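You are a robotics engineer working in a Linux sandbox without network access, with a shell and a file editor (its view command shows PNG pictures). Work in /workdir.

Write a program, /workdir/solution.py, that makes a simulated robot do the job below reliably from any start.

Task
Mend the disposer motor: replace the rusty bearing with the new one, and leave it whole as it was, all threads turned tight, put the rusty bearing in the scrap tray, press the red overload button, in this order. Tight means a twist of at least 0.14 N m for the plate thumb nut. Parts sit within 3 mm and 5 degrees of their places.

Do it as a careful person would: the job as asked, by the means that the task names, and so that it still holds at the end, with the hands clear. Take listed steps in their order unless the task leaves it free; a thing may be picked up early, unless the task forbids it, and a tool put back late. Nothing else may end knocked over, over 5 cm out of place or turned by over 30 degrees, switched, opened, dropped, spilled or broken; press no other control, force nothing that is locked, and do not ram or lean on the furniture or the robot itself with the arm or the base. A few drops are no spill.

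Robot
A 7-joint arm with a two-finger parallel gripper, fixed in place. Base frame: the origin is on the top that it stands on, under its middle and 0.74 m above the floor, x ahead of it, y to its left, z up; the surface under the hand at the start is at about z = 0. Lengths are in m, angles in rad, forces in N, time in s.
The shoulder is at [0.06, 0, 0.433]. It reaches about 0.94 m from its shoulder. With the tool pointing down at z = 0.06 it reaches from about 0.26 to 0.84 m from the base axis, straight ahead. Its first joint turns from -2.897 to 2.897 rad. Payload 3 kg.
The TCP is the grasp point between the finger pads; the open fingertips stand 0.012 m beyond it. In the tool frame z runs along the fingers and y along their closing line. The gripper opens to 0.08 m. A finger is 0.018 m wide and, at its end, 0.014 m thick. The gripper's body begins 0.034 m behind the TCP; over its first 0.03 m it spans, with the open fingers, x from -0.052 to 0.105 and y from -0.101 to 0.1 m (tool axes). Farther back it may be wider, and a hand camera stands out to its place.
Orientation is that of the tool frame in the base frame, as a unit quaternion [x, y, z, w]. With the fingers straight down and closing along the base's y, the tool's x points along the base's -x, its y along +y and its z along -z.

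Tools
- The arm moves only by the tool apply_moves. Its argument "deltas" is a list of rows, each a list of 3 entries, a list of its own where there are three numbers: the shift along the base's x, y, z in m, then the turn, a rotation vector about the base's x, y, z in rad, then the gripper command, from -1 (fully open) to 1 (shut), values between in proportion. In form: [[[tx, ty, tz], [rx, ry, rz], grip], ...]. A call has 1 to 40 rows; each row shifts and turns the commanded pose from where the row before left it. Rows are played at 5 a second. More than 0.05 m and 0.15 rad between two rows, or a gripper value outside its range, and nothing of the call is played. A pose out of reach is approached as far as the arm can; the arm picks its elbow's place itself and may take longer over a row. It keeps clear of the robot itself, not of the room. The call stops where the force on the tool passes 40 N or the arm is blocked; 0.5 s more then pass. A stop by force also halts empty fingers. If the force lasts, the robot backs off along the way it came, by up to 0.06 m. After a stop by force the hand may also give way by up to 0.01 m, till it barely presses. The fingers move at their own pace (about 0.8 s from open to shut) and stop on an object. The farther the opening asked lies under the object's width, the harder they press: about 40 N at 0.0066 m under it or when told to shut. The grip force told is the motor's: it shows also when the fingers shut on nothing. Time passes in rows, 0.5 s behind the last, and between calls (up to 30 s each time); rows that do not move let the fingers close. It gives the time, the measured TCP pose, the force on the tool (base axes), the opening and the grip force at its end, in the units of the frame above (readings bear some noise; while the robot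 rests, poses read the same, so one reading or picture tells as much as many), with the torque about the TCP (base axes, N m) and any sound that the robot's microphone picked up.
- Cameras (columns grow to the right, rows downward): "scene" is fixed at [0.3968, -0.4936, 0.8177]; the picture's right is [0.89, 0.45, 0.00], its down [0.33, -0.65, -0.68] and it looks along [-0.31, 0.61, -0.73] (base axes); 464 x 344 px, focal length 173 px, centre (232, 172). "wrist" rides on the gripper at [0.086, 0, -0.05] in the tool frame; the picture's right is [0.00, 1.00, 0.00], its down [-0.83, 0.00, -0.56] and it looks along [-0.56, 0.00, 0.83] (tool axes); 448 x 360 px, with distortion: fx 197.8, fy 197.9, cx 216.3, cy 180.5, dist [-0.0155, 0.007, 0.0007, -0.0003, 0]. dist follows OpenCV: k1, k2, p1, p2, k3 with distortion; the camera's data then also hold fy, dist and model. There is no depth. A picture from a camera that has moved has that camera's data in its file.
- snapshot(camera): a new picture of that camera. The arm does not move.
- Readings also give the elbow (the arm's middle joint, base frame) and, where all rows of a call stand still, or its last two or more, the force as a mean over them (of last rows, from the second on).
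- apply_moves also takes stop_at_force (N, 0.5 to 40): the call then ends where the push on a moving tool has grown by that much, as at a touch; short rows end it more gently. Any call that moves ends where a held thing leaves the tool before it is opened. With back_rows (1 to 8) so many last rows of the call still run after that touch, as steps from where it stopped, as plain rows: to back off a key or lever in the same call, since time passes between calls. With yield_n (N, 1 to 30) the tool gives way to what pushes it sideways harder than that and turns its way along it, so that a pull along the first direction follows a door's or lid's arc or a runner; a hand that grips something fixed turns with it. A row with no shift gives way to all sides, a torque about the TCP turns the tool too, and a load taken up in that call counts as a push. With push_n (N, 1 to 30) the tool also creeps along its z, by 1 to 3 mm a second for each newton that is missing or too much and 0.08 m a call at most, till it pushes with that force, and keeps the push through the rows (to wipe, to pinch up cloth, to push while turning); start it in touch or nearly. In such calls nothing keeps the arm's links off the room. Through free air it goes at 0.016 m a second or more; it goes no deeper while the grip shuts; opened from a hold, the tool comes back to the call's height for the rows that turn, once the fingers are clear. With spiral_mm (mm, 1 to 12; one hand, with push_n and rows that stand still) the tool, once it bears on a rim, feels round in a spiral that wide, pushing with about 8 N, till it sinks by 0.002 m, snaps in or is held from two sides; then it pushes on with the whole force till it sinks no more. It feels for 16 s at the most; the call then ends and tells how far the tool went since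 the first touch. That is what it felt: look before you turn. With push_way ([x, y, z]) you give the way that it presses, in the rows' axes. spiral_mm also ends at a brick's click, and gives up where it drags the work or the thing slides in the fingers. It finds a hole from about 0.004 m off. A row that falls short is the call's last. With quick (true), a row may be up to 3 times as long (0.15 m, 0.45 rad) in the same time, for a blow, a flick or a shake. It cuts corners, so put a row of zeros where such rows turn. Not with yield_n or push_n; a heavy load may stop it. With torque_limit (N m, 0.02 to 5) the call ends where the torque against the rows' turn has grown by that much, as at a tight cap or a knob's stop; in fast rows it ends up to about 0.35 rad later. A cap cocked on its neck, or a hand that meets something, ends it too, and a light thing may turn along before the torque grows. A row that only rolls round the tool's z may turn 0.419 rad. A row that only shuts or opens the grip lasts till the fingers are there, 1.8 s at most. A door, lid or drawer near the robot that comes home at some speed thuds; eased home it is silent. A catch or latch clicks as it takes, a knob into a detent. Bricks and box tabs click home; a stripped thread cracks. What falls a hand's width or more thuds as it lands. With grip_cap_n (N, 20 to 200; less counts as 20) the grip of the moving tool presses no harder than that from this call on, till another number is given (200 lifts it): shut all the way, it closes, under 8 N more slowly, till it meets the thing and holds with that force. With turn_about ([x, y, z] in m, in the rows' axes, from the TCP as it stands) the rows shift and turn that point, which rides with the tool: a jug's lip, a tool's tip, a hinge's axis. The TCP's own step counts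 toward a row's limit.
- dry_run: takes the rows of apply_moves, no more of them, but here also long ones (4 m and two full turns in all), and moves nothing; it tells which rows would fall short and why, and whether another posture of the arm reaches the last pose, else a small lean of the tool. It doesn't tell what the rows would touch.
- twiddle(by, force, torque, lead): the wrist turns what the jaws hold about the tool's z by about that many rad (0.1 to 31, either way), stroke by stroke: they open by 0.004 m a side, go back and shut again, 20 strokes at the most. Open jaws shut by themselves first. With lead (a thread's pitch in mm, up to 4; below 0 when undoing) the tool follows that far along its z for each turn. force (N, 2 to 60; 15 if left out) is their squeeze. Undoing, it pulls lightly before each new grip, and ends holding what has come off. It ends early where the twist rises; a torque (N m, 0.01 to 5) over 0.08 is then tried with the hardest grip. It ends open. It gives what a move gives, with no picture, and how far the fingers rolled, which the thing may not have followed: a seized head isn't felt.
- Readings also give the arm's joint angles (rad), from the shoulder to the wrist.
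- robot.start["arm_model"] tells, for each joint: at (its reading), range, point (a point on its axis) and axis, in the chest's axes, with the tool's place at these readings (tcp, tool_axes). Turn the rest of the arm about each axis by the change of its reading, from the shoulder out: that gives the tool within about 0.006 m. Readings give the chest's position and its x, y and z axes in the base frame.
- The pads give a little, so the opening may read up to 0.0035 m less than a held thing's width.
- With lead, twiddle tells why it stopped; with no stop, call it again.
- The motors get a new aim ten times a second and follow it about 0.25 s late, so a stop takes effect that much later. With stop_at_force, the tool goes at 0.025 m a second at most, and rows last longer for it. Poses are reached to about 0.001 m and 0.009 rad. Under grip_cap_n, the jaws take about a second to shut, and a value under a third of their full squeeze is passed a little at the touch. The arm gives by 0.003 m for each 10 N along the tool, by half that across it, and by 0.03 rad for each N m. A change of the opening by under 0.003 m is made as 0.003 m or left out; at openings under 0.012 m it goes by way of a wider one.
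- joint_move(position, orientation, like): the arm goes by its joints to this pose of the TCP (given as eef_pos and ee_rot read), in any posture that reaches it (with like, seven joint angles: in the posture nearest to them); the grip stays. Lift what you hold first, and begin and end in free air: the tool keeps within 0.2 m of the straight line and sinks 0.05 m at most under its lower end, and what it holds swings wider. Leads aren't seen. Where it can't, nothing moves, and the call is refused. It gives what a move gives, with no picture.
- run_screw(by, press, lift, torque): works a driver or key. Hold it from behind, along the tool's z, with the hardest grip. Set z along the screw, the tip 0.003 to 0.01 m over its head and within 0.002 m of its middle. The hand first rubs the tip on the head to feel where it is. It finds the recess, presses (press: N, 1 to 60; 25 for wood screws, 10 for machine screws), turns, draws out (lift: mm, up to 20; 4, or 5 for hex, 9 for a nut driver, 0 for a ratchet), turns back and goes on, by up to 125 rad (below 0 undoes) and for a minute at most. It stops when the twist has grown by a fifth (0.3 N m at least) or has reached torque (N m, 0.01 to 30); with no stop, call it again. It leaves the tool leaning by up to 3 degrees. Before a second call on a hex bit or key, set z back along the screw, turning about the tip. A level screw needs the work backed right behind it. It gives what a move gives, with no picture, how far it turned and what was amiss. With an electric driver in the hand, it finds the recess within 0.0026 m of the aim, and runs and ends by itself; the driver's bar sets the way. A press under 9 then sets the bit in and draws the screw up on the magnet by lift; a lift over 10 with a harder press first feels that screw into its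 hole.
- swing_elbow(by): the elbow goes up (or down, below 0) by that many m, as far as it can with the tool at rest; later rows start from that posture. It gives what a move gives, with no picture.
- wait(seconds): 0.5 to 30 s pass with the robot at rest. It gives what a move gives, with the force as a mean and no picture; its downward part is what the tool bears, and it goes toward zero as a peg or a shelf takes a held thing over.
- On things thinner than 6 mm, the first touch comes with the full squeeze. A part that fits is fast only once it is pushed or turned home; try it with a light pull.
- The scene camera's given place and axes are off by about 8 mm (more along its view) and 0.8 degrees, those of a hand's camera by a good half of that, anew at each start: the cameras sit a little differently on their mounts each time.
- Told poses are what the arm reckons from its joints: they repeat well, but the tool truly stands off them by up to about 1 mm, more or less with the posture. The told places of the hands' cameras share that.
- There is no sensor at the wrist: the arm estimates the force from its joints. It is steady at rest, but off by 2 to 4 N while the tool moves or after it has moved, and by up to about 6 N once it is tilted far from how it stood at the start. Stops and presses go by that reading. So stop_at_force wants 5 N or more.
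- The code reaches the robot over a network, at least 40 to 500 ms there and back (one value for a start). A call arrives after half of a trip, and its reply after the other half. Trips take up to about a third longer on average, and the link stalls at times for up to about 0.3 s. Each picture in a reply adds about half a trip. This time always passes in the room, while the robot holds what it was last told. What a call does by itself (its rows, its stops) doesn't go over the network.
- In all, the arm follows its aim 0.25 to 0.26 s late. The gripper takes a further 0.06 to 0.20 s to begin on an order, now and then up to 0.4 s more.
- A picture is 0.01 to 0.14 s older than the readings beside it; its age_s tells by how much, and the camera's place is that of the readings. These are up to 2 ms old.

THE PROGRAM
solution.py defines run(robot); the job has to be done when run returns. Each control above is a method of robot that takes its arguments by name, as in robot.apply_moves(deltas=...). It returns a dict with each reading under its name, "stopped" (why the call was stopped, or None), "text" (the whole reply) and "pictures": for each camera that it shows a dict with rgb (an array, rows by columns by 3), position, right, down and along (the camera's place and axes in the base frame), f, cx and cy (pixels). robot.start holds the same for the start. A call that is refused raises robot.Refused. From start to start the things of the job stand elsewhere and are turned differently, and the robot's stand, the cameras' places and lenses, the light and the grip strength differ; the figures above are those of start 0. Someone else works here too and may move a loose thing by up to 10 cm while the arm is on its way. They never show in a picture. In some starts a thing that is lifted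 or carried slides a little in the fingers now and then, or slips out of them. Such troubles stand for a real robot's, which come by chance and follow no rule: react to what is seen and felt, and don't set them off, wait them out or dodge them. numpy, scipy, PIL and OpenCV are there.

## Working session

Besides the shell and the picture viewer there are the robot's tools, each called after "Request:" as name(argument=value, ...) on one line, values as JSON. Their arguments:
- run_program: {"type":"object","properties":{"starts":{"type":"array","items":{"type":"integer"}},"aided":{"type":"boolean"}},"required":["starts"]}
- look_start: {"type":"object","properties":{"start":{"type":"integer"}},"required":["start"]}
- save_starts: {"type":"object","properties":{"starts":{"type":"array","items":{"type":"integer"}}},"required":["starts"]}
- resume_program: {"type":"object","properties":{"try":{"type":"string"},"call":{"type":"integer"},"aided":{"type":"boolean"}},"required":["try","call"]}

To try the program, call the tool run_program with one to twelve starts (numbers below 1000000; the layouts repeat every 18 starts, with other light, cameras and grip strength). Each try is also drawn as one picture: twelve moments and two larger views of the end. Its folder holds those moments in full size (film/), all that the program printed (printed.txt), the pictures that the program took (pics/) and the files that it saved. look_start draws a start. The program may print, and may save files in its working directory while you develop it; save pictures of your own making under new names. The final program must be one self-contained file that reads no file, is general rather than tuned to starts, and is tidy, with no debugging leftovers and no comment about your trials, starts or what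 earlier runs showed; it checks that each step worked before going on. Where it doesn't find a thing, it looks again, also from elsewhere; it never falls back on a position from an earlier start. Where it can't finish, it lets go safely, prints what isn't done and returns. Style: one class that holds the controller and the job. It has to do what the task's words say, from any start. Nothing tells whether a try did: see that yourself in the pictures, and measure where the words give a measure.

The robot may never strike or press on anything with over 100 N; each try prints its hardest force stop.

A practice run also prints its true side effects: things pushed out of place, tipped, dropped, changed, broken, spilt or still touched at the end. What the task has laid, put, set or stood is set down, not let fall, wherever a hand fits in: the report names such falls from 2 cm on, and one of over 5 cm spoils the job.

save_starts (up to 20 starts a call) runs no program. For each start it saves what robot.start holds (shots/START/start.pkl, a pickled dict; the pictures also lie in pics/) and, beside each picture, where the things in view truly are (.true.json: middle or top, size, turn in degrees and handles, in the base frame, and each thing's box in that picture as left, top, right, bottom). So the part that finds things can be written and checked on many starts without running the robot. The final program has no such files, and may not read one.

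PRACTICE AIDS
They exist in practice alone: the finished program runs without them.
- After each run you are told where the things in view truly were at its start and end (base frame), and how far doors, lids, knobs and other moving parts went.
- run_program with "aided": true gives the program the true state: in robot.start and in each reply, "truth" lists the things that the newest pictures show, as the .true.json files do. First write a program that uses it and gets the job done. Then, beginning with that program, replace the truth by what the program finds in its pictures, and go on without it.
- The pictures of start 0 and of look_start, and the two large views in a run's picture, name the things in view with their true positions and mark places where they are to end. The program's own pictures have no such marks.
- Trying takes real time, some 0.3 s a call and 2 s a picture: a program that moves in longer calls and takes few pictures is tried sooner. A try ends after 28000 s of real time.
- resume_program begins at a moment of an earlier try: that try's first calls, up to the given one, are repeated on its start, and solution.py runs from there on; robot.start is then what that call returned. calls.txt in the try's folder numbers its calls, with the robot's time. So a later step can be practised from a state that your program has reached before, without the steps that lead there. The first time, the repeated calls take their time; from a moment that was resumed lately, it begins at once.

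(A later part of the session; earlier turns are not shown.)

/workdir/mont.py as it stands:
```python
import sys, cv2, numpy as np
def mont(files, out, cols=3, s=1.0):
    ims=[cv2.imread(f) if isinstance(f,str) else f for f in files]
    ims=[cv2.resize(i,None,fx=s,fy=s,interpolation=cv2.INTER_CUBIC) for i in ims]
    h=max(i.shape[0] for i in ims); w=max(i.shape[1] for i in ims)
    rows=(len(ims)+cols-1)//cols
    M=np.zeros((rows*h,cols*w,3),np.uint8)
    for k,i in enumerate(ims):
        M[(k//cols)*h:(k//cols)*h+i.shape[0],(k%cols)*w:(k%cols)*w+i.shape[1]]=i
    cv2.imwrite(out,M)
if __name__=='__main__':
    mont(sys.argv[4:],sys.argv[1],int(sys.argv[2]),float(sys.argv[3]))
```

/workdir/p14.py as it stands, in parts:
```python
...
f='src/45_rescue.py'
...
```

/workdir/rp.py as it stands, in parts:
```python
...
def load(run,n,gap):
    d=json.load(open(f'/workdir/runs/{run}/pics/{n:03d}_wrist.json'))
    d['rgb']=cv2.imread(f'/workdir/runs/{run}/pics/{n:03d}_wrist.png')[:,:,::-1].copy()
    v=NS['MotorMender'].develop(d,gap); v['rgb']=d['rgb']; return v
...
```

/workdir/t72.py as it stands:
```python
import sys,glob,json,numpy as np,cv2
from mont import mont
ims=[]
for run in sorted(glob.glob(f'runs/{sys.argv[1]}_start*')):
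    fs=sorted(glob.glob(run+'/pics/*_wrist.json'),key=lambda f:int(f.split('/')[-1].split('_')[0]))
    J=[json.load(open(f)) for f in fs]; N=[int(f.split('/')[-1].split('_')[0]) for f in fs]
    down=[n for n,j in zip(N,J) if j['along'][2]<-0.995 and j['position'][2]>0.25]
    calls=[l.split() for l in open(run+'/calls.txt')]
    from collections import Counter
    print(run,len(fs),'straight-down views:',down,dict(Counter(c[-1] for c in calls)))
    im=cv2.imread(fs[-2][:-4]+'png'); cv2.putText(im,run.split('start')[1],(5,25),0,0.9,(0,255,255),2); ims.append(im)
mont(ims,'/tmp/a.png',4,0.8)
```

View /tmp/a.png

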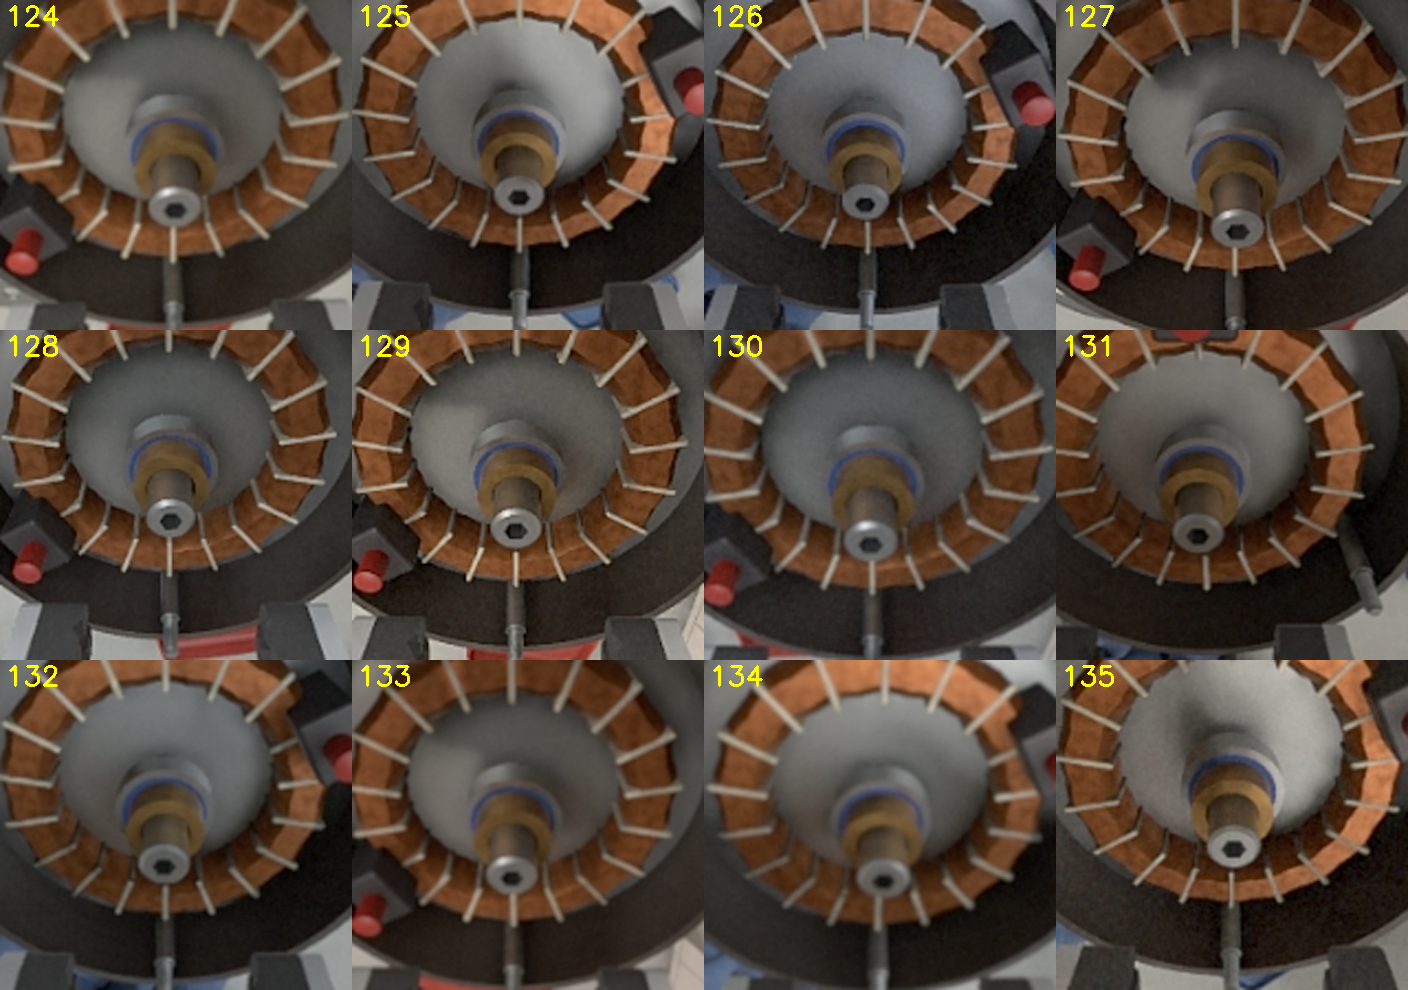

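Request:
run_program(starts=[136,137,138,139,140,141,142,143,144,145,146,147])

```text
start 136: the program ran to its end; ended at 1078 s after 1334 calls; force stops 0; side effects: none; picture: runs/056_start136/film.png
truly, at the start (base frame, m): jammed disposer motor middle [0.399, 0.15, 0.083], turned -6.0 degrees; new bearing middle [0.204, 0.156, 0.01], turned -4.0 degrees; motor end plate middle [0.399, 0.15, 0.16], turned -6.0 degrees; plate thumb nut middle [0.467, 0.143, 0.16], turned -6.0 degrees; jam scrap top [0.629, 0.212, 0.004], turned -47.0 degrees; red overload button middle [0.423, 0.095, 0.153], slid to -0.0 (shut 0.0, open 0.004)
truly, at the end (base frame, m): jammed disposer motor middle [0.399, 0.15, 0.083], turned -6.0 degrees; new bearing middle [0.149, 0.164, 0.009], turned -21.0 degrees; bronze collar middle [0.535, -0.081, 0.006], turned -80.0 degrees; motor end plate middle [0.583, 0.03, 0.01], turned 52.0 degrees; plate thumb nut middle [0.478, -0.05, 0.006], turned -148.0 degrees; plate thumb nut middle [0.408, -0.064, 0.006], turned -119.0 degrees; rusty bearing middle [0.679, 0.103, 0.006], turned -63.0 degrees; jam scrap top [0.629, 0.212, 0.004], turned -47.0 degrees; red overload button middle [0.423, 0.095, 0.153], slid to -0.0 (shut 0.0, open 0.004); spare bearing tray middle [0.188, 0.161, 0.005], turned -22.0 degrees; blue work t-shirt middle [0.352, 0.427, 0.04], its own corners (two of the hem, then the upper outer ends) [[0.342, 0.31, 0.002], [0.333, 0.438, 0.002], [0.456, 0.326, 0.002], [0.281, 0.354, 0.001]], the middle of its top edge [0.376, 0.56, 0.005], 13% lying open
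truly, parts that move: red overload button slides from 0 (shut) to 4 (open) mm: -0 at the start, -0 to -0 on the way, -0 at the end
Stopped because the new bearing could not be lifted. Not done: fit the new bearing; fit the collar; fit the plate; fit the near nut; fit the far nut; put the rusty bearing in the scrap tray; press the overload button

start 137: the program ran to its end; ended at 1123 s after 654 calls; force stops 0; side effects: none; picture: runs/056_start137/film.png
truly, at the start (base frame, m): jammed disposer motor middle [0.276, 0.47, 0.083], turned 65.0 degrees; new bearing middle [-0.009, 0.279, 0.01], turned 51.0 degrees; motor end plate middle [0.276, 0.47, 0.16], turned 65.0 degrees; plate thumb nut middle [0.246, 0.408, 0.16], turned 65.0 degrees; plate thumb nut middle [0.306, 0.532, 0.16], turned 65.0 degrees; jam scrap top [0.432, 0.621, 0.004], turned 45.0 degrees
truly, at the end (base frame, m): jammed disposer motor middle [0.276, 0.47, 0.083], turned 64.0 degrees; motor end plate middle [0.277, 0.471, 0.16], turned 65.0 degrees; plate thumb nut middle [0.246, 0.408, 0.16], turned -15.0 degrees; plate thumb nut middle [0.306, 0.532, 0.16], turned 173.0 degrees; rusty bearing middle [0.432, 0.621, 0.01], turned -20.0 degrees; jam scrap top [0.432, 0.621, 0.004], turned 45.0 degrees; red overload button middle [0.336, 0.475, 0.153], slid to -0.0 (shut 0.0, open 0.004); scrap tray middle [0.432, 0.621, 0.011], turned 45.0 degrees
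truly, parts that move: red overload button slides from 0 (shut) to 4 (open) mm: -0 at the start, -0 to 3.4 on the way, -0 at the end
The motor is mended, the rusty bearing is scrapped and the button is pressed.

start 138: the program ran to its end; ended at 1212 s after 667 calls; force stops 0; side effects: none; picture: runs/056_start138/film.png
truly, at the start (base frame, m): jammed disposer motor middle [0.493, 0.15, 0.083], turned -37.0 degrees; new bearing middle [0.204, 0.082, 0.01], turned -17.0 degrees; motor end plate middle [0.493, 0.15, 0.16], turned -37.0 degrees; plate thumb nut middle [0.438, 0.192, 0.16], turned -37.0 degrees; plate thumb nut middle [0.548, 0.109, 0.16], turned -37.0 degrees; jam scrap top [0.77, 0.131, 0.004], turned 36.0 degrees; red overload button middle [0.486, 0.091, 0.153], slid to -0.0 (shut 0.0, open 0.004)
truly, at the end (base frame, m): jammed disposer motor middle [0.492, 0.151, 0.083], turned -37.0 degrees; motor end plate middle [0.492, 0.151, 0.16], turned -37.0 degrees; plate thumb nut middle [0.437, 0.192, 0.16], turned 157.0 degrees; plate thumb nut middle [0.547, 0.109, 0.16], turned -168.0 degrees; rusty bearing middle [0.77, 0.131, 0.01], turned -64.0 degrees; jam scrap top [0.77, 0.131, 0.004], turned 36.0 degrees; red overload button middle [0.485, 0.091, 0.153], slid to -0.0 (shut 0.0, open 0.004); spare bearing tray middle [0.204, 0.082, 0.006], turned -17.0 degrees; scrap tray middle [0.77, 0.131, 0.011], turned 36.0 degrees
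truly, parts that move: red overload button slides from 0 (shut) to 4 (open) mm: -0 at the start, -0 to 4 on the way, -0 at the end
The motor is mended, the rusty bearing is scrapped and the button is pressed.

start 139: the program ran to its end; ended at 1290 s after 710 calls; force stops 0; side effects: none; picture: runs/056_start139/film.png
truly, at the start (base frame, m): jammed disposer motor middle [0.407, 0.146, 0.083], turned 2.0 degrees; new bearing middle [0.198, 0.175, 0.01], turned 3.0 degrees; motor end plate middle [0.407, 0.146, 0.16], turned 2.0 degrees; plate thumb nut middle [0.338, 0.143, 0.16], turned 2.0 degrees; plate thumb nut middle [0.475, 0.148, 0.16], turned 2.0 degrees; jam scrap top [0.65, 0.17, 0.004], turned 8.0 degrees; red overload button middle [0.438, 0.095, 0.153], slid to -0.0 (shut 0.0, open 0.004)
truly, at the end (base frame, m): jammed disposer motor middle [0.405, 0.144, 0.083], turned 2.0 degrees; motor end plate middle [0.405, 0.144, 0.16], turned 3.0 degrees; plate thumb nut middle [0.337, 0.141, 0.16], turned -80.0 degrees; plate thumb nut middle [0.474, 0.147, 0.16], turned -80.0 degrees; rusty bearing middle [0.652, 0.17, 0.01], turned -52.0 degrees; jam scrap top [0.65, 0.17, 0.004], turned 8.0 degrees; red overload button middle [0.438, 0.094, 0.153], slid to -0.0 (shut 0.0, open 0.004); scrap tray middle [0.65, 0.17, 0.011], turned 8.0 degrees; spare bearing tray middle [0.198, 0.175, 0.006], turned 3.0 degrees
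truly, parts that move: red overload button slides from 0 (shut) to 4 (open) mm: -0 at the start, -0 to 4 on the way, -0 at the end
The motor is mended, the rusty bearing is scrapped and the button is pressed.

start 140: the program ran to its end; ended at 1174 s after 621 calls; force stops 0; side effects: none; picture: runs/056_start140/film.png
truly, at the start (base frame, m): jammed disposer motor middle [0.516, 0.197, 0.083], turned 19.0 degrees; new bearing middle [0.191, 0.181, 0.01], turned 28.0 degrees; motor end plate middle [0.516, 0.197, 0.16], turned 19.0 degrees; plate thumb nut middle [0.451, 0.174, 0.16], turned 19.0 degrees; plate thumb nut middle [0.581, 0.22, 0.16], turned 19.0 degrees; jam scrap top [0.774, 0.2, 0.004], turned -38.0 degrees; red overload button middle [0.562, 0.158, 0.153], slid to -0.0 (shut 0.0, open 0.004)
truly, at the end (base frame, m): jammed disposer motor middle [0.517, 0.197, 0.083], turned 19.0 degrees; motor end plate middle [0.517, 0.196, 0.16], turned 20.0 degrees; plate thumb nut middle [0.451, 0.174, 0.16], turned 103.0 degrees; plate thumb nut middle [0.582, 0.219, 0.16], turned -88.0 degrees; rusty bearing middle [0.775, 0.2, 0.01], turned -58.0 degrees; jam scrap top [0.774, 0.2, 0.004], turned -38.0 degrees; red overload button middle [0.562, 0.157, 0.153], slid to -0.0 (shut 0.0, open 0.004); scrap tray middle [0.774, 0.2, 0.011], turned -38.0 degrees; disposer motor leaflet middle [0.742, 0.468, 0.133], turned 1.0 degrees
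truly, parts that move: red overload button slides from 0 (shut) to 4 (open) mm: -0 at the start, -0 to 4 on the way, -0 at the end
The motor is mended, the rusty bearing is scrapped and the button is pressed.

start 141: the program ran to its end; ended at 1005 s after 601 calls; force stops 0; side effects: none; picture: runs/056_start141/film.png
truly, at the start (base frame, m): jammed disposer motor middle [0.563, 0.109, 0.083], turned 44.0 degrees; new bearing middle [0.299, 0.119, 0.01], turned 27.0 degrees; motor end plate middle [0.563, 0.109, 0.16], turned 44.0 degrees; plate thumb nut middle [0.514, 0.061, 0.16], turned 44.0 degrees; plate thumb nut middle [0.613, 0.157, 0.16], turned 44.0 degrees; jam scrap top [0.793, 0.153, 0.004], turned 19.0 degrees; red overload button middle [0.621, 0.093, 0.153], slid to -0.0 (shut 0.0, open 0.004)
truly, at the end (base frame, m): jammed disposer motor middle [0.564, 0.109, 0.083], turned 44.0 degrees; motor end plate middle [0.564, 0.11, 0.16], turned 44.0 degrees; plate thumb nut middle [0.514, 0.061, 0.16], turned 178.0 degrees; plate thumb nut middle [0.613, 0.157, 0.16], turned -93.0 degrees; rusty bearing middle [0.793, 0.152, 0.01], turned 123.0 degrees; jam scrap top [0.793, 0.153, 0.004], turned 19.0 degrees; red overload button middle [0.621, 0.092, 0.153], slid to -0.0 (shut 0.0, open 0.004); scrap tray middle [0.793, 0.153, 0.011], turned 19.0 degrees; disposer motor leaflet middle [0.789, 0.379, 0.133], turned -2.0 degrees
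truly, parts that move: red overload button slides from 0 (shut) to 4 (open) mm: -0 at the start, -0 to 4 on the way, -0 at the end
The motor is mended, the rusty bearing is scrapped and the button is pressed.

start 142: the program ran to its end; ended at 1193 s after 600 calls; force stops 0; side effects: none; picture: runs/056_start142/film.png
truly, at the start (base frame, m): jammed disposer motor middle [0.173, 0.391, 0.083], turned 48.0 degrees; new bearing middle [-0.028, 0.307, 0.01], turned 62.0 degrees; motor end plate middle [0.173, 0.391, 0.16], turned 48.0 degrees; plate thumb nut middle [0.127, 0.34, 0.16], turned 48.0 degrees; plate thumb nut middle [0.219, 0.442, 0.16], turned 48.0 degrees; jam scrap top [0.326, 0.572, 0.004], turned 31.0 degrees
truly, at the end (base frame, m): jammed disposer motor middle [0.174, 0.39, 0.083], turned 48.0 degrees; motor end plate middle [0.174, 0.391, 0.16], turned 47.0 degrees; plate thumb nut middle [0.127, 0.339, 0.16], turned 69.0 degrees; plate thumb nut middle [0.22, 0.442, 0.16], turned -76.0 degrees; rusty bearing middle [0.326, 0.571, 0.01], turned -6.0 degrees; jam scrap top [0.326, 0.572, 0.004], turned 31.0 degrees; red overload button middle [0.232, 0.378, 0.153], slid to -0.0 (shut 0.0, open 0.004); scrap tray middle [0.326, 0.572, 0.011], turned 31.0 degrees; spare bearing tray middle [-0.028, 0.307, 0.006], turned 62.0 degrees
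truly, parts that move: red overload button slides from 0 (shut) to 4 (open) mm: -0 at the start, -0 to 4 on the way, -0 at the end
The motor is mended, the rusty bearing is scrapped and the button is pressed.

start 143: the program ran to its end; ended at 1062 s after 580 calls; force stops 0; side effects: none; picture: runs/056_start143/film.png
truly, at the start (base frame, m): jammed disposer motor middle [0.52, 0.153, 0.083], turned -31.0 degrees; new bearing middle [0.297, 0.208, 0.01], turned 5.0 degrees; motor end plate middle [0.52, 0.153, 0.16], turned -31.0 degrees; plate thumb nut middle [0.461, 0.188, 0.16], turned -31.0 degrees; plate thumb nut middle [0.579, 0.117, 0.16], turned -31.0 degrees; jam scrap top [0.745, 0.098, 0.004], turned 4.0 degrees; red overload button middle [0.519, 0.093, 0.153], slid to -0.0 (shut 0.0, open 0.004)
truly, at the end (base frame, m): jammed disposer motor middle [0.52, 0.153, 0.083], turned -31.0 degrees; motor end plate middle [0.521, 0.153, 0.16], turned -31.0 degrees; plate thumb nut middle [0.461, 0.189, 0.16], turned -115.0 degrees; plate thumb nut middle [0.579, 0.117, 0.16], turned 179.0 degrees; rusty bearing middle [0.744, 0.098, 0.01], turned -63.0 degrees; jam scrap top [0.745, 0.098, 0.004], turned 4.0 degrees; red overload button middle [0.519, 0.093, 0.153], slid to -0.0 (shut 0.0, open 0.004); scrap tray middle [0.745, 0.098, 0.011], turned 4.0 degrees; spare bearing tray middle [0.296, 0.208, 0.006], turned 5.0 degrees
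truly, parts that move: red overload button slides from 0 (shut) to 4 (open) mm: -0 at the start, -0 to 4 on the way, -0 at the end
The motor is mended, the rusty bearing is scrapped and the button is pressed.

start 144: the program ran to its end; ended at 999 s after 605 calls; force stops 0; side effects: none; picture: runs/056_start144/film.png
truly, at the start (base frame, m): jammed disposer motor middle [0.482, 0.182, 0.083], turned -43.0 degrees; new bearing middle [0.244, 0.137, 0.01], turned -11.0 degrees; motor end plate middle [0.482, 0.182, 0.16], turned -43.0 degrees; plate thumb nut middle [0.432, 0.228, 0.16], turned -43.0 degrees; plate thumb nut middle [0.533, 0.135, 0.16], turned -43.0 degrees; jam scrap top [0.708, 0.22, 0.004], turned 19.0 degrees; red overload button middle [0.469, 0.123, 0.153], slid to -0.0 (shut 0.0, open 0.004); blue work t-shirt middle [0.402, 0.477, 0.04], its own corners (two of the hem, then the upper outer ends) [[0.392, 0.36, 0.002], [0.383, 0.488, 0.002], [0.506, 0.376, 0.002], [0.331, 0.404, 0.001]], the middle of its top edge [0.426, 0.61, 0.005], 13% lying open
truly, at the end (base frame, m): jammed disposer motor middle [0.482, 0.181, 0.083], turned -43.0 degrees; motor end plate middle [0.483, 0.182, 0.16], turned -43.0 degrees; plate thumb nut middle [0.432, 0.228, 0.16], turned -165.0 degrees; plate thumb nut middle [0.533, 0.135, 0.16], turned 163.0 degrees; rusty bearing middle [0.708, 0.219, 0.01], turned -52.0 degrees; jam scrap top [0.708, 0.22, 0.004], turned 19.0 degrees; red overload button middle [0.469, 0.123, 0.153], slid to -0.0 (shut 0.0, open 0.004); spare bearing tray middle [0.244, 0.137, 0.006], turned -11.0 degrees; scrap tray middle [0.708, 0.22, 0.011], turned 19.0 degrees
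truly, parts that move: red overload button slides from 0 (shut) to 4 (open) mm: -0 at the start, -0 to 4 on the way, -0 at the end
The motor is mended, the rusty bearing is scrapped and the button is pressed.

start 145: the program ran to its end; ended at 1021 s after 611 calls; force stops 0; side effects: none; picture: runs/056_start145/film.png
truly, at the start (base frame, m): jammed disposer motor middle [0.46, 0.064, 0.083], turned -6.0 degrees; new bearing middle [0.256, 0.088, 0.01], turned 1.0 degrees; motor end plate middle [0.46, 0.064, 0.16], turned -6.0 degrees; plate thumb nut middle [0.391, 0.071, 0.16], turned -6.0 degrees; plate thumb nut middle [0.528, 0.057, 0.16], turned -6.0 degrees; jam scrap top [0.665, 0.113, 0.004], turned -21.0 degrees; red overload button middle [0.484, 0.009, 0.153], slid to -0.0 (shut 0.0, open 0.004)
truly, at the end (base frame, m): jammed disposer motor middle [0.459, 0.064, 0.083], turned -6.0 degrees; motor end plate middle [0.46, 0.064, 0.16], turned -6.0 degrees; plate thumb nut middle [0.391, 0.071, 0.16], turned 31.0 degrees; plate thumb nut middle [0.528, 0.057, 0.16], turned -93.0 degrees; rusty bearing middle [0.665, 0.114, 0.01], turned -57.0 degrees; jam scrap top [0.665, 0.113, 0.004], turned -21.0 degrees; red overload button middle [0.484, 0.009, 0.153], slid to -0.0 (shut 0.0, open 0.004); scrap tray middle [0.665, 0.113, 0.011], turned -21.0 degrees; spare bearing tray middle [0.256, 0.088, 0.006], turned 1.0 degrees
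truly, parts that move: red overload button slides from 0 (shut) to 4 (open) mm: -0 at the start, -0 to 4 on the way, -0 at the end
The motor is mended, the rusty bearing is scrapped and the button is pressed.

start 146: the program ran to its end; ended at 1365 s after 829 calls; force stops 0; side effects: none; picture: runs/056_start146/film.png
truly, at the start (base frame, m): jammed disposer motor middle [0.272, 0.494, 0.083], turned 55.0 degrees; new bearing middle [0.057, 0.248, 0.01], turned 36.0 degrees; motor end plate middle [0.272, 0.494, 0.16], turned 55.0 degrees; plate thumb nut middle [0.232, 0.438, 0.16], turned 55.0 degrees; plate thumb nut middle [0.312, 0.55, 0.16], turned 55.0 degrees; jam scrap top [0.371, 0.698, 0.004], turned 66.0 degrees; red overload button middle [0.332, 0.488, 0.153], slid to -0.0 (shut 0.0, open 0.004)
truly, at the end (base frame, m): jammed disposer motor middle [0.272, 0.494, 0.083], turned 55.0 degrees; motor end plate middle [0.273, 0.494, 0.16], turned 54.0 degrees; plate thumb nut middle [0.232, 0.437, 0.16], turned -178.0 degrees; plate thumb nut middle [0.312, 0.55, 0.16], turned -49.0 degrees; rusty bearing middle [0.371, 0.697, 0.01], turned -6.0 degrees; jam scrap top [0.371, 0.698, 0.004], turned 66.0 degrees; red overload button middle [0.332, 0.488, 0.153], slid to -0.0 (shut 0.0, open 0.004); scrap tray middle [0.371, 0.698, 0.011], turned 66.0 degrees
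truly, parts that move: red overload button slides from 0 (shut) to 4 (open) mm: -0 at the start, -0 to 4 on the way, -0 at the end
The motor is mended, the rusty bearing is scrapped and the button is pressed.

start 147: the program ran to its end; ended at 1090 s after 647 calls; force stops 0; side effects: none; picture: runs/056_start147/film.png
truly, at the start (base frame, m): jammed disposer motor middle [0.48, 0.222, 0.083], turned -4.0 degrees; new bearing middle [0.219, 0.144, 0.01], turned 2.0 degrees; motor end plate middle [0.48, 0.222, 0.16], turned -4.0 degrees; plate thumb nut middle [0.411, 0.226, 0.16], turned -4.0 degrees; plate thumb nut middle [0.549, 0.217, 0.16], turned -4.0 degrees; jam scrap top [0.713, 0.228, 0.004], turned -20.0 degrees; red overload button middle [0.507, 0.168, 0.153], slid to -0.0 (shut 0.0, open 0.004)
truly, at the end (base frame, m): jammed disposer motor middle [0.48, 0.221, 0.083], turned -4.0 degrees; motor end plate middle [0.48, 0.221, 0.16], turned -4.0 degrees; plate thumb nut middle [0.411, 0.225, 0.16], turned -125.0 degrees; plate thumb nut middle [0.549, 0.216, 0.16], turned 73.0 degrees; rusty bearing middle [0.715, 0.23, 0.01], turned -52.0 degrees; jam scrap top [0.713, 0.228, 0.004], turned -20.0 degrees; red overload button middle [0.506, 0.167, 0.153], slid to -0.0 (shut 0.0, open 0.004); scrap tray middle [0.713, 0.228, 0.011], turned -20.0 degrees; disposer motor leaflet middle [0.735, 0.458, 0.133], turned -6.0 degrees; spare bearing tray middle [0.219, 0.144, 0.006], turned 2.0 degrees; blue work t-shirt middle [0.352, 0.477, 0.04], its own corners (two of the hem, then the upper outer ends) [[0.342, 0.36, 0.002], [0.333, 0.488, 0.002], [0.456, 0.376, 0.002], [0.281, 0.404, 0.001]], the middle of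 its top edge [0.376, 0.61, 0.005], 13% lying open
truly, parts that move: red overload button slides from 0 (shut) to 4 (open) mm: -0 at the start, -0 to 4 on the way, -0 at the end
The motor is mended, the rusty bearing is scrapped and the button is pressed.
```

```bash
cd /workdir; cmp solution.py solution_v55.py && echo same; diff -r src src_v55 && echo srcsame; python3 t72.py 056 | cut -c1-420
```

```text
same
srcsame
runs/056_start136 139 straight-down views: [3, 6, 8, 308, 310, 312, 316, 318, 320, 493, 495, 497, 704, 706, 708, 711, 713, 715, 717, 719, 721, 724, 726, 728, 730, 732, 734, 736, 739, 741, 743, 745, 747, 749, 751, 753, 756, 758, 760, 958, 961, 963, 965, 967, 969, 971, 973, 975, 978, 980, 982, 984, 986, 988, 990, 992, 994, 997, 999, 1001, 1003, 1005, 1007, 1009, 1011, 1013, 1238, 1240, 1242, 1244, 1246, 1248, 1251, 125
runs/056_start137 67 straight-down views: [4, 6, 8, 434, 436, 438] {'apply_moves': 539, 'snapshot': 66, 'dry_run': 38, 'swing_elbow': 1, 'joint_move': 5, 'twiddle': 4}
runs/056_start138 69 straight-down views: [3, 6, 8, 278, 280, 282, 569, 571, 573] {'apply_moves': 554, 'snapshot': 68, 'dry_run': 36, 'swing_elbow': 1, 'joint_move': 1, 'twiddle': 7}
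runs/056_start139 81 straight-down views: [3, 6, 8, 340, 343, 345, 373, 375, 377, 399, 401, 403, 427, 429, 431] {'joint_move': 8, 'apply_moves': 576, 'snapshot': 80, 'dry_run': 40, 'swing_elbow': 1, 'twiddle': 4}
runs/056_start140 61 straight-down views: [3, 6, 9] {'apply_moves': 519, 'snapshot': 60, 'dry_run': 38, 'twiddle': 4}
runs/056_start141 62 straight-down views: [4, 6, 8, 389, 391, 393] {'joint_move': 2, 'apply_moves': 507, 'snapshot': 61, 'dry_run': 26, 'swing_elbow': 1, 'twiddle': 4}
runs/056_start142 61 straight-down views: [4, 6, 9, 122, 124, 127, 260, 262, 264] {'joint_move': 3, 'apply_moves': 506, 'snapshot': 60, 'dry_run': 23, 'swing_elbow': 2, 'twiddle': 6}
runs/056_start143 57 straight-down views: [3, 6, 8] {'apply_moves': 496, 'snapshot': 56, 'dry_run': 24, 'twiddle': 4}
runs/056_start144 61 straight-down views: [4, 6, 8] {'apply_moves': 513, 'snapshot': 60, 'dry_run': 28, 'twiddle': 4}
runs/056_start145 61 straight-down views: [4, 6, 8] {'apply_moves': 516, 'snapshot': 60, 'dry_run': 28, 'twiddle': 5, 'swing_elbow': 1, 'joint_move': 1}
runs/056_start146 96 straight-down views: [3, 6, 8, 327, 329, 331, 381, 383, 385, 407, 409, 411, 488, 491, 493, 518, 520, 522, 546, 548, 550] {'apply_moves': 660, 'snapshot': 95, 'dry_run': 68, 'twiddle': 6}
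runs/056_start147 66 straight-down views: [3, 6, 8, 303, 305, 307] {'apply_moves': 545, 'snapshot': 65, 'dry_run': 30, 'swing_elbow': 1, 'joint_move': 1, 'twiddle': 5}
```

View /workdir/runs/056_start136/film.png

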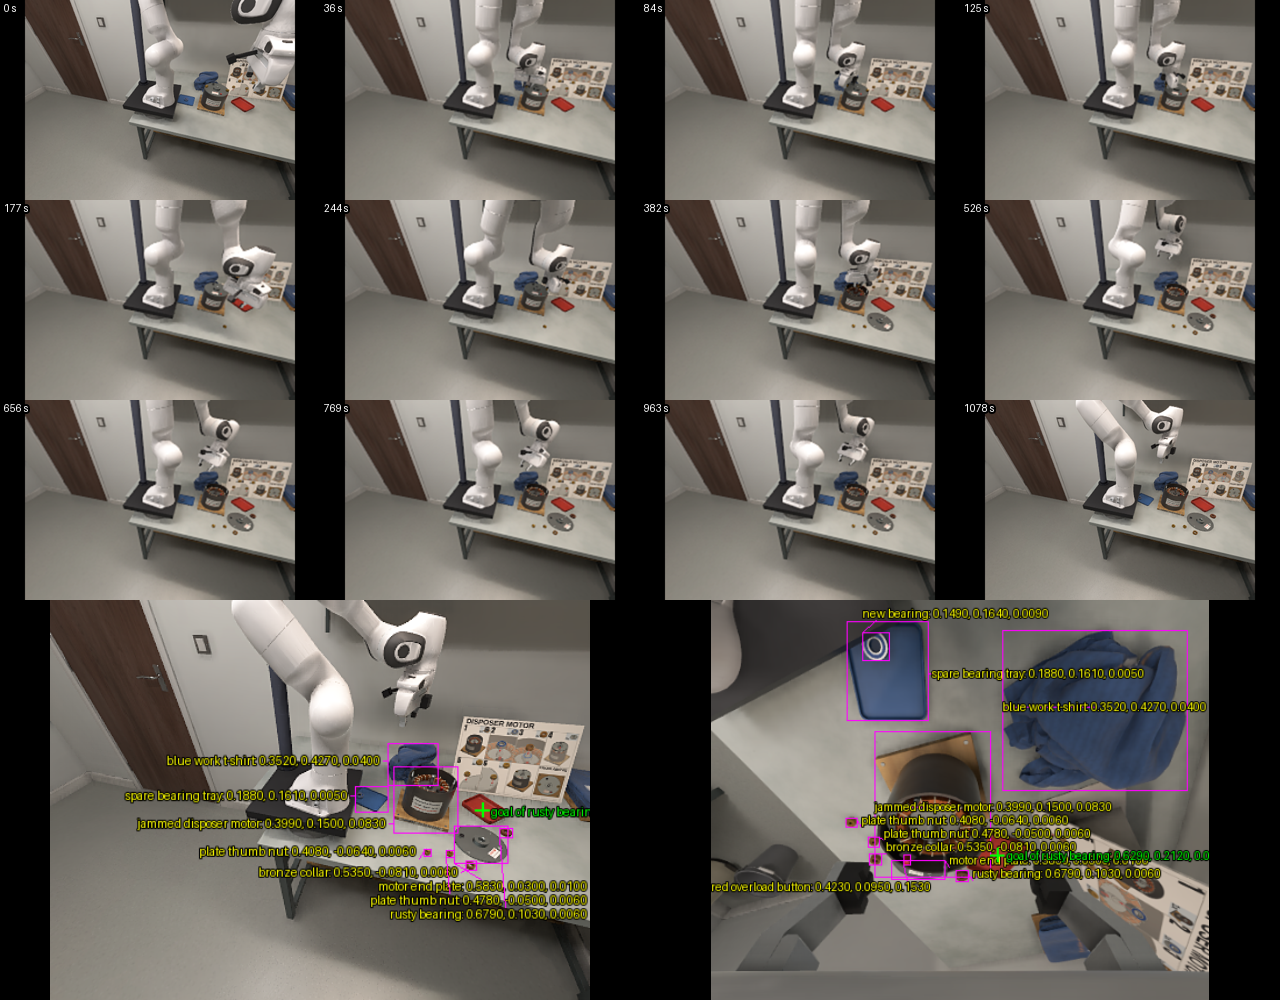

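```bash
cd /workdir; python3 - <<'E'
import glob,cv2,json,numpy as np
from mont import mont
fs=sorted(glob.glob('runs/056_start136/pics/*_wrist.png'),key=lambda f:int(f.split('/')[-1].split('_')[0]))
N=[int(f.split('/')[-1].split('_')[0]) for f in fs]
print(N[:70])
k=N.index(308); ims=[]
for i in range(k-4,k+12):
    im=cv2.imread(fs[i]); j=json.load(open(fs[i][:-3]+'json')); print(N[i],np.round(j['position'],3),np.round(j['along'],2))
    cv2.putText(im,str(N[i]),(5,25),0,0.9,(0,255,255),2); ims.append(im)
mont(ims,'/tmp/a.png',4,0.8)
E
sed -n 255,300p runs/056_start136/calls.txt | tr '\n' ';'
```

```text
[0, 3, 6, 8, 11, 13, 16, 18, 21, 25, 114, 122, 203, 211, 231, 239, 254, 261, 273, 294, 296, 308, 310, 312, 316, 318, 320, 493, 495, 497, 704, 706, 708, 711, 713, 715, 717, 719, 721, 724, 726, 728, 730, 732, 734, 736, 739, 741, 743, 745, 747, 749, 751, 753, 756, 758, 760, 958, 961, 963, 965, 967, 969, 971, 973, 975, 978, 980, 982, 984]
261 [0.435 0.073 0.266] [-0.23  0.51 -0.83]
273 [0.633 0.031 0.106] [ 0.31  0.47 -0.83]
294 [0.289 0.189 0.124] [-0.61 -0.23 -0.75]
296 [0.291 0.188 0.083] [-0.62 -0.23 -0.75]
308 [0.189 0.22  0.38 ] [ 0.01  0.02 -1.  ]
310 [0.255 0.176 0.379] [ 0.02  0.02 -1.  ]
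312 [0.264 0.152 0.379] [ 0.02  0.02 -1.  ]
316 [0.196 0.215 0.379] [ 0.01  0.02 -1.  ]
318 [0.255 0.164 0.379] [ 0.02  0.01 -1.  ]
320 [0.274 0.139 0.379] [ 0.02  0.01 -1.  ]
493 [0.196 0.216 0.379] [ 0.01  0.02 -1.  ]
495 [0.255 0.165 0.379] [ 0.02  0.02 -1.  ]
497 [0.274 0.139 0.379] [ 0.02  0.02 -1.  ]
704 [0.196 0.216 0.379] [ 0.01  0.03 -1.  ]
706 [0.255 0.164 0.379] [ 0.02  0.02 -1.  ]
708 [0.274 0.14  0.379] [ 0.02  0.02 -1.  ]
255 439.9 s apply_moves;256 440.9 s apply_moves;257 441.9 s apply_moves;258 442.9 s apply_moves;259 444.8 s apply_moves;260 446.2 s apply_moves;261 449.1 s apply_moves;262 450.9 s apply_moves;263 455.5 s apply_moves;264 455.5 s snapshot;265 457.0 s apply_moves;266 457.0 s snapshot;267 458.0 s apply_moves;268 458.1 s snapshot;269 460.2 s apply_moves;270 461.8 s apply_moves;271 463.8 s apply_moves;272 463.8 s snapshot;273 465.9 s apply_moves;274 465.9 s snapshot;275 466.9 s apply_moves;276 467.0 s snapshot;277 470.7 s apply_moves;278 471.1 s dry_run;279 471.2 s dry_run;280 471.3 s dry_run;281 471.4 s dry_run;282 471.5 s dry_run;283 471.6 s dry_run;284 471.6 s dry_run;285 471.7 s dry_run;286 472.1 s dry_run;287 472.1 s dry_run;288 472.2 s dry_run;289 472.3 s dry_run;290 472.4 s dry_run;291 472.4 s dry_run;292 472.5 s dry_run;293 472.6 s dry_run;294 472.6 s dry_run;295 472.7 s dry_run;296 472.8 s dry_run;297 472.9 s dry_run;298 472.9 s dry_run;299 473.0 s dry_run;300 473.1 s dry_run;
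```

View /tmp/a.png

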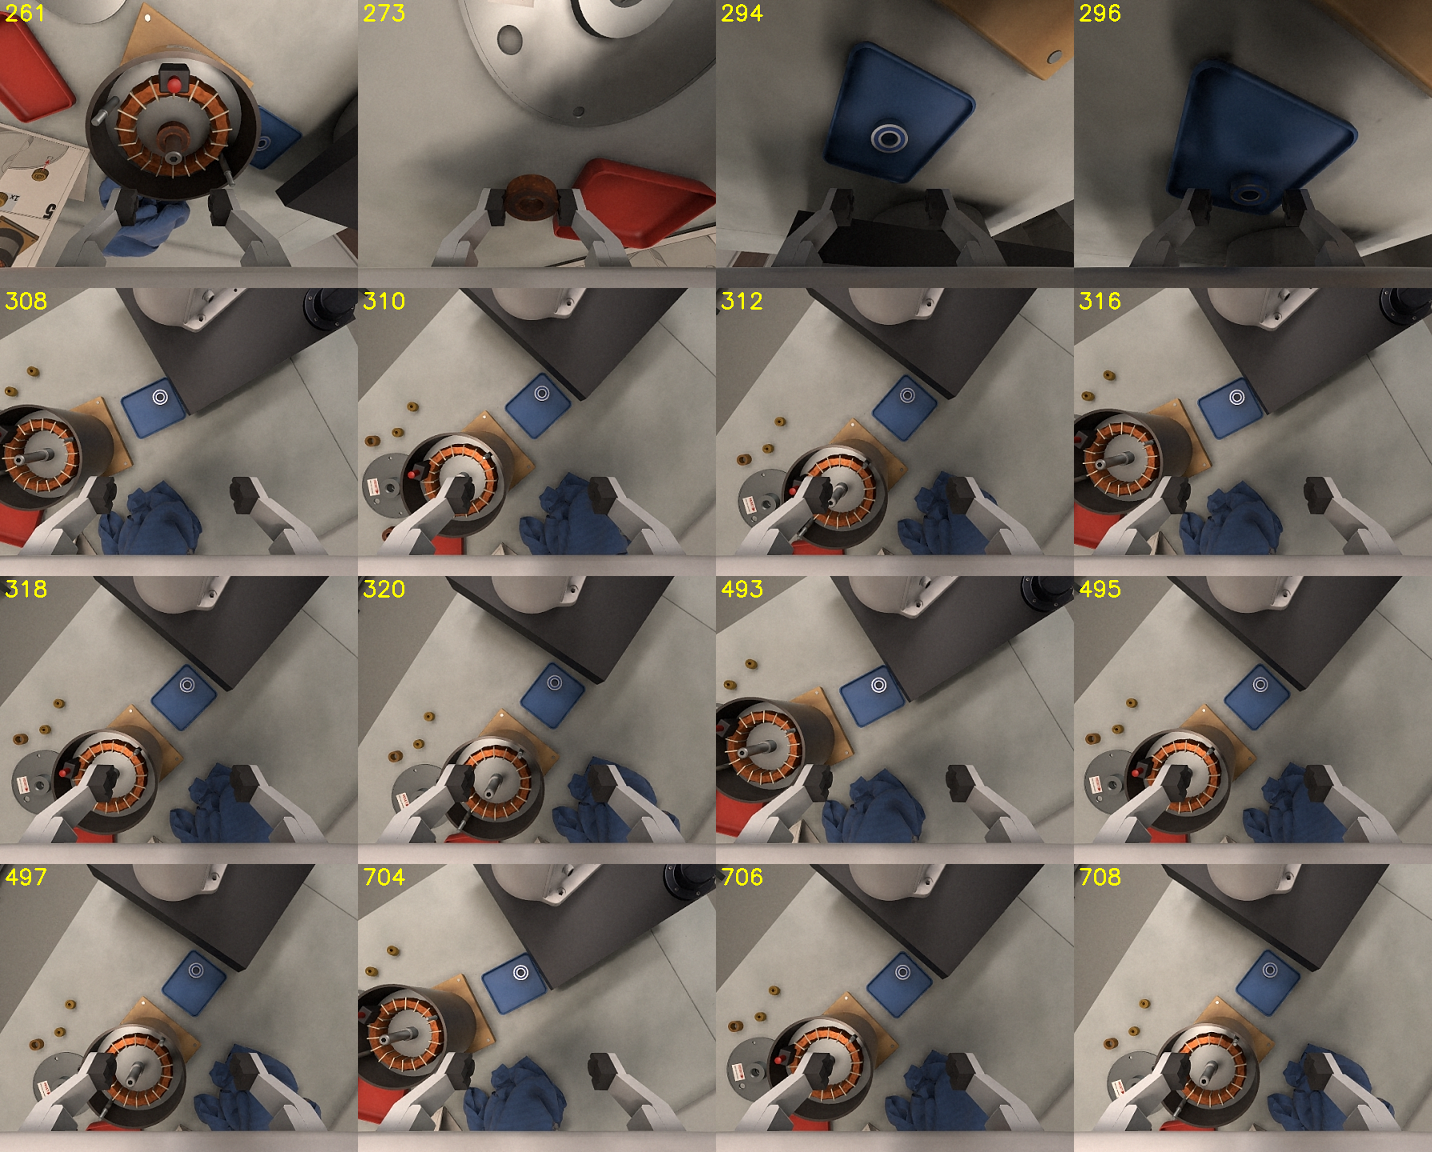

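```bash
cd /workdir; cat build.sh; ls e*.py; cat e14.py; cat e13.py 2>/dev/null | head -60; python3 - <<'E'
L=[l.split() for l in open('/workdir/runs/056_start136/calls.txt')]
import itertools
out=[]
for k,g in itertools.groupby(L[240:],key=lambda l:l[-1]):
    g=list(g); out.append(f"{g[0][0]}:{k[:5]}x{len(g)}")
print(' '.join(o for o in out if 'x1' != o[-2:] or 'dry' in o))
E
```

```text
#!/bin/bash
# build.sh [dev|final] [extra file]
cd /workdir
if [ "$1" = final ]; then cat src/*.py > solution.py; else cat src/*.py tracer.py $2 > solution.py; fi
python3 -m py_compile solution.py && wc -l solution.py
e1.py
e10.py
e11.py
e12.py
e13.py
e14.py
e15.py
e2.py
e3.py
e4.py
e5.py
e6.py
e7.py
e8.py
e9.py
ed.py


def experiment(M):
    rng = np.random.default_rng(int(abs(M.tcp[0] * 1e4 + M.tcp[1] * 1e5)))
    print(M.attempt(M.survey))
    item = M.lying[0]; centre = item["pose"][:2].copy()
    views = [M.look_down(centre, 0.3)]
    M.find_tray(views, "blue", centre, 0.1)
    sides = M.trays["blue"]["sides"]; sides = M.unit(sides[np.argsort(-np.linalg.norm(sides, axis=1))])
    M.trays.pop("blue")
    def fetch():
        M.pick("new bearing")
    def reset():
        if M.held: M.lay_aside()
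        M.pick("new bearing")
    out = []
    for k in range(2):
        n = [0]
        def step():
            n[0] += 1
            if n[0] > 4: raise KeyError("give up")
            fetch()
        try: tr = M.attempt(step)
        except KeyError: tr = "gave up"
        _say("R result", k, tr, n[0], M.state["clock"]); out.append((n[0], int(M.state["clock"]), str(tr)[:40] if tr else "ok"))
        if tr or k == 1: break
        M.attempt(reset)
        for _ in range(50):
            off = rng.uniform(-1, 1, 2) * (0.036, 0.028)
            target = centre + off @ sides
            if np.abs(off / (0.036, 0.028)).max() > 0.6 and (k == 2 or M.polar(target)[0] < M.polar(centre)[0] + 0.005): break
        done = False
        for z in (0.02, 0.04, 0.07):
            for lean in (0, 0.25, -0.25, 0.4, 0.55):
                st = [np.r_[np.r_[target, z] - M.attitude(y, lean).apply(M.hold[0]), y, lean] for y in M.wrist_yaws(target, np.arange(0, 6.28, 0.3))]
                st = sorted([s for s in st if M.clearance(s) > 0.01 and not M.cramped([s, s])], key=lambda s: -M.clearance(s))[:2]
                try:
                    M.go_down(st, 0); done = True; break
                except RuntimeError: pass
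            if done: break
        _say("R drop", off, target, z, lean, done)
        if not done: M.lay_aside(); continue
        M.jaws(0.042); M.rise(); M.straighten()
        M.note_lying("new bearing", np.r_[centre, 0.004, 0, 0, 0])
        M.travel(np.r_[M.motor[:2], 0.23, M.polar(M.motor)[1] + 0.8, 0])
    print(out)


def experiment(M):
    rng = np.random.default_rng(int(abs(M.tcp[0] * 1e4 + M.tcp[1] * 1e5)))
    print(M.attempt(M.survey))
    item = M.lying[0]; centre = item["pose"][:2].copy()
    views = [M.look_down(centre, 0.3)]
    M.find_tray(views, "blue", centre, 0.1)
    sides = M.trays["blue"]["sides"]; sides = M.unit(sides[np.argsort(-np.linalg.norm(sides, axis=1))])
    M.trays.pop("blue")
    def fetch():
        M.pick("new bearing")
    out = []
    for k in range(4):
        n = [0]
        def step():
            n[0] += 1; fetch()
        tr = M.attempt(step)
        _say("R result", k, tr, n[0], M.state["clock"]); out.append((n[0], int(M.state["clock"]), str(tr)[:40] if tr else "ok"))
        if tr or k == 3: break
        M.lay_aside(); M.pick("new bearing")
        for _ in range(50):
            off = rng.uniform(-1, 1, 2) * (0.036, 0.028)
            target = centre + off @ sides
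            if np.abs(off / (0.036, 0.028)).max() > 0.6 and (k == 2 or M.polar(target)[0] < M.polar(centre)[0] + 0.005): break
        done = False
        for z in (0.02, 0.04, 0.07):
            for lean in (0, 0.25, -0.25, 0.4, 0.55):
                st = [np.r_[np.r_[target, z] - M.attitude(y, lean).apply(M.hold[0]), y, lean] for y in M.wrist_yaws(target, np.arange(0, 6.28, 0.3))]
                st = sorted([s for s in st if M.clearance(s) > 0.01 and not M.cramped([s, s])], key=lambda s: -M.clearance(s))[:2]
                try:
                    M.go_down(st, 0); done = True; break
                except RuntimeError: pass
            if done: break
        _say("R drop", off, target, z, lean, done)
        if not done: M.lay_aside(); continue
        M.jaws(0.042); M.rise(); M.straighten()
        M.note_lying("new bearing", np.r_[centre, 0.004, 0, 0, 0])
        M.travel(np.r_[M.motor[:2], 0.23, M.polar(M.motor)[1] + 0.8, 0])
    print(out)
241:dry_rx7 249:dry_rx1 254:applyx10 269:applyx3 278:dry_rx168 446:applyx2 454:dry_rx202 656:applyx2 712:dry_rx194 906:applyx2 962:dry_rx220 1182:applyx2 1238:dry_rx11 1250:dry_rx1 1251:applyx12 1317:dry_rx4 1322:dry_rx1 1323:applyx2 1326:applyx8
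```

```bash
cd /workdir; cat trace*.py 2>/dev/null | head -120; ls *.py | tr '\n' ' '
```

```text
# ---- development tracer
import pickle as _pk, traceback as _tb
_LOG = open("log.txt", "w"); _LOOKS = []; _DEPTH = [0]; _N = [0]; _TRUTH = [None]
def _fmt(v):
        if "lab" in v: return "view%d" % v.get("n", -1)
        if "circles" in v: return "shape"
        return "{" + ",".join(f"{k}:{_fmt(x)}" for k, x in v.items()) + "}"
    if isinstance(v, np.ndarray): return "[" + " ".join("%.4f" % x for x in v.ravel()[:9]) + "]"
    if isinstance(v, (list, tuple)): return "(" + ",".join(_fmt(x) for x in v[:6]) + ")"
    if isinstance(v, (float, np.floating)): return "%.4g" % v
    return str(v)[:160]
def _say(*a): print(" " * _DEPTH[0] + " ".join(map(str, a)), file=_LOG, flush=True)
class _Robot:
    def __init__(s, r, m): s._r = r; s._m = m; s.start = r.start; s.Refused = r.Refused
    def __getattr__(s, name):
        def call(**k):
            try: r = getattr(s._r, name)(**k)
            except s.Refused as e:
                _say("REFUSED", name, str(e)[:300], {a: np.round(b, 2).tolist() for a, b in k.items() if a != "deltas"}); raise
            _N[0] += 1
            if name == "snapshot":
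                M = s._m[0]
                _LOOKS.append(dict(n=_N[0], state={a: b for a, b in M.state.items() if a not in ("pictures", "truth")}, mount=M.mount.copy(), motor=None if M.motor is None else M.motor.copy(), held=M.held, hold=M.hold, fitted=dict(M.fitted), lying=[dict(i, misses=list(i["misses"])) for i in M.lying], truth=r.get("truth")))
                tr = [(t["name"][-14:], t.get("centre"), t.get("yaw")) + ((t["tilt"],) if t.get("tilt") else ()) for t in r.get("truth") or [] if not any(w in t["name"] for w in ("leaflet", "shirt"))]
                _say(f"#{_N[0]} snap", *tr)
            elif name == "dry_run":
                _say(f"#{_N[0]} dry", r["text"][:330].replace("\n", " "))
            else:
                opt = {a: b for a, b in k.items() if a != "deltas"}
                txt = [l for l in r["text"].split("\n") if l.strip() and not l.startswith(("chest", "elbow", "joint", "clock", "eef_pos", "ee_rot", "force:", "torque:", "finger_gap", "gripper_force", "mean force", "stops so"))]
                _say(f"#{_N[0]} {name[:5]} t={r['clock']:.0f} n={len(k.get('deltas', []))} {opt or ''} p={_fmt(np.array(r['eef_pos']))} f={np.round(r['force'], 1).tolist()} tz={r['torque'][2]:.2f} gap={r['finger_gap']} j={np.round(r['joint angles'], 1).tolist()}".replace(", ", ","), *txt)
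            return r
        return call
def _wrap(name, both):
    f = getattr(MotorMender, name)
    def g(self, *a, **k):
        if both: _say(">", name, *[_fmt(x) for x in a if not hasattr(x, "__next__")])
        _DEPTH[0] += both
        try: r = f(self, *a, **k)
        except Exception as e:
            _say("!!", name, repr(e)); raise
        finally: _DEPTH[0] -= both
        if name == "look": r["n"] = _N[0]
        elif name == "fit":
            if _DEPTH[0] < 50: _say("fit", _fmt(a[0]), "d=", np.round((r[0] - a[2]) * 1000, 1).tolist(), "%.2f" % r[2])
        elif name == "check_hold": _say("< check_hold", r, np.round(self.hold[0] * 1000, 1), np.round(self.hold[1][:2, 2], 3))
        elif r is not None: _say("<", name, _fmt(r))
        return r
    setattr(MotorMender, name, g)
_sight = MotorMender.sightings
def _quiet(self, *a, **k):
    _DEPTH[0] += 50
    try: r = _sight(self, *a, **k)
    finally: _DEPTH[0] -= 50
    _say("sightings", _fmt(a[0]), _fmt(r)); return r
MotorMender.sightings = _quiet
for _n in "survey calibrate take_off put_on close_on set_down search thread_on scrap press_button seated unscrew take_up rescue lay_flat doubt tighten".split():
    if hasattr(MotorMender, _n): _wrap(_n, 1)
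for _n in "look fit check_hold go_down locate agreed_sighting".split(): _wrap(_n, 0)
def run(robot):
    box = []
    M = MotorMender(_Robot(robot, box)); box.append(M)
    try: (globals().get("experiment") or MotorMender.mend)(M)
    except Exception as e:
        _say(_tb.format_exc()); print("EXC", repr(e)[:150])
    _say("mount", _fmt(M.mount))
    _pk.dump(_LOOKS, open("looks.pkl", "wb"))
dev.py e1.py e10.py e11.py e12.py e13.py e14.py e15.py e2.py e3.py e4.py e5.py e6.py e7.py e8.py e9.py ed.py geo.py lib_x.py mont.py p1.py p10.py p11.py p12.py p13.py p14.py p2.py p3.py p4.py p5.py p6.py p7.py p8.py p9.py rp.py show.py solution.py solution_v55.py t1.py t10.py t11.py t12.py t13.py t14.py t15.py t16.py t17.py t18.py t19.py t2.py t20.py t21.py t22.py t23.py t24.py t25.py t26.py t27.py t28.py t29.py t3.py t30.py t31.py t32.py t33.py t34.py t35.py t36.py t37.py t38.py t39.py t4.py t40.py t41.py t42.py t43.py t44.py t45.py t46.py t47.py t48.py t5.py t50.py t51.py t52.py t53.py t54.py t55.py t56.py t6.py t60.py t61.py t62.py t63.py t64.py t65.py t66.py t67.py t68.py t7.py t70.py t71.py t72.py t73.py t74.py t8.py t9.py tracer.py x1.py 
```

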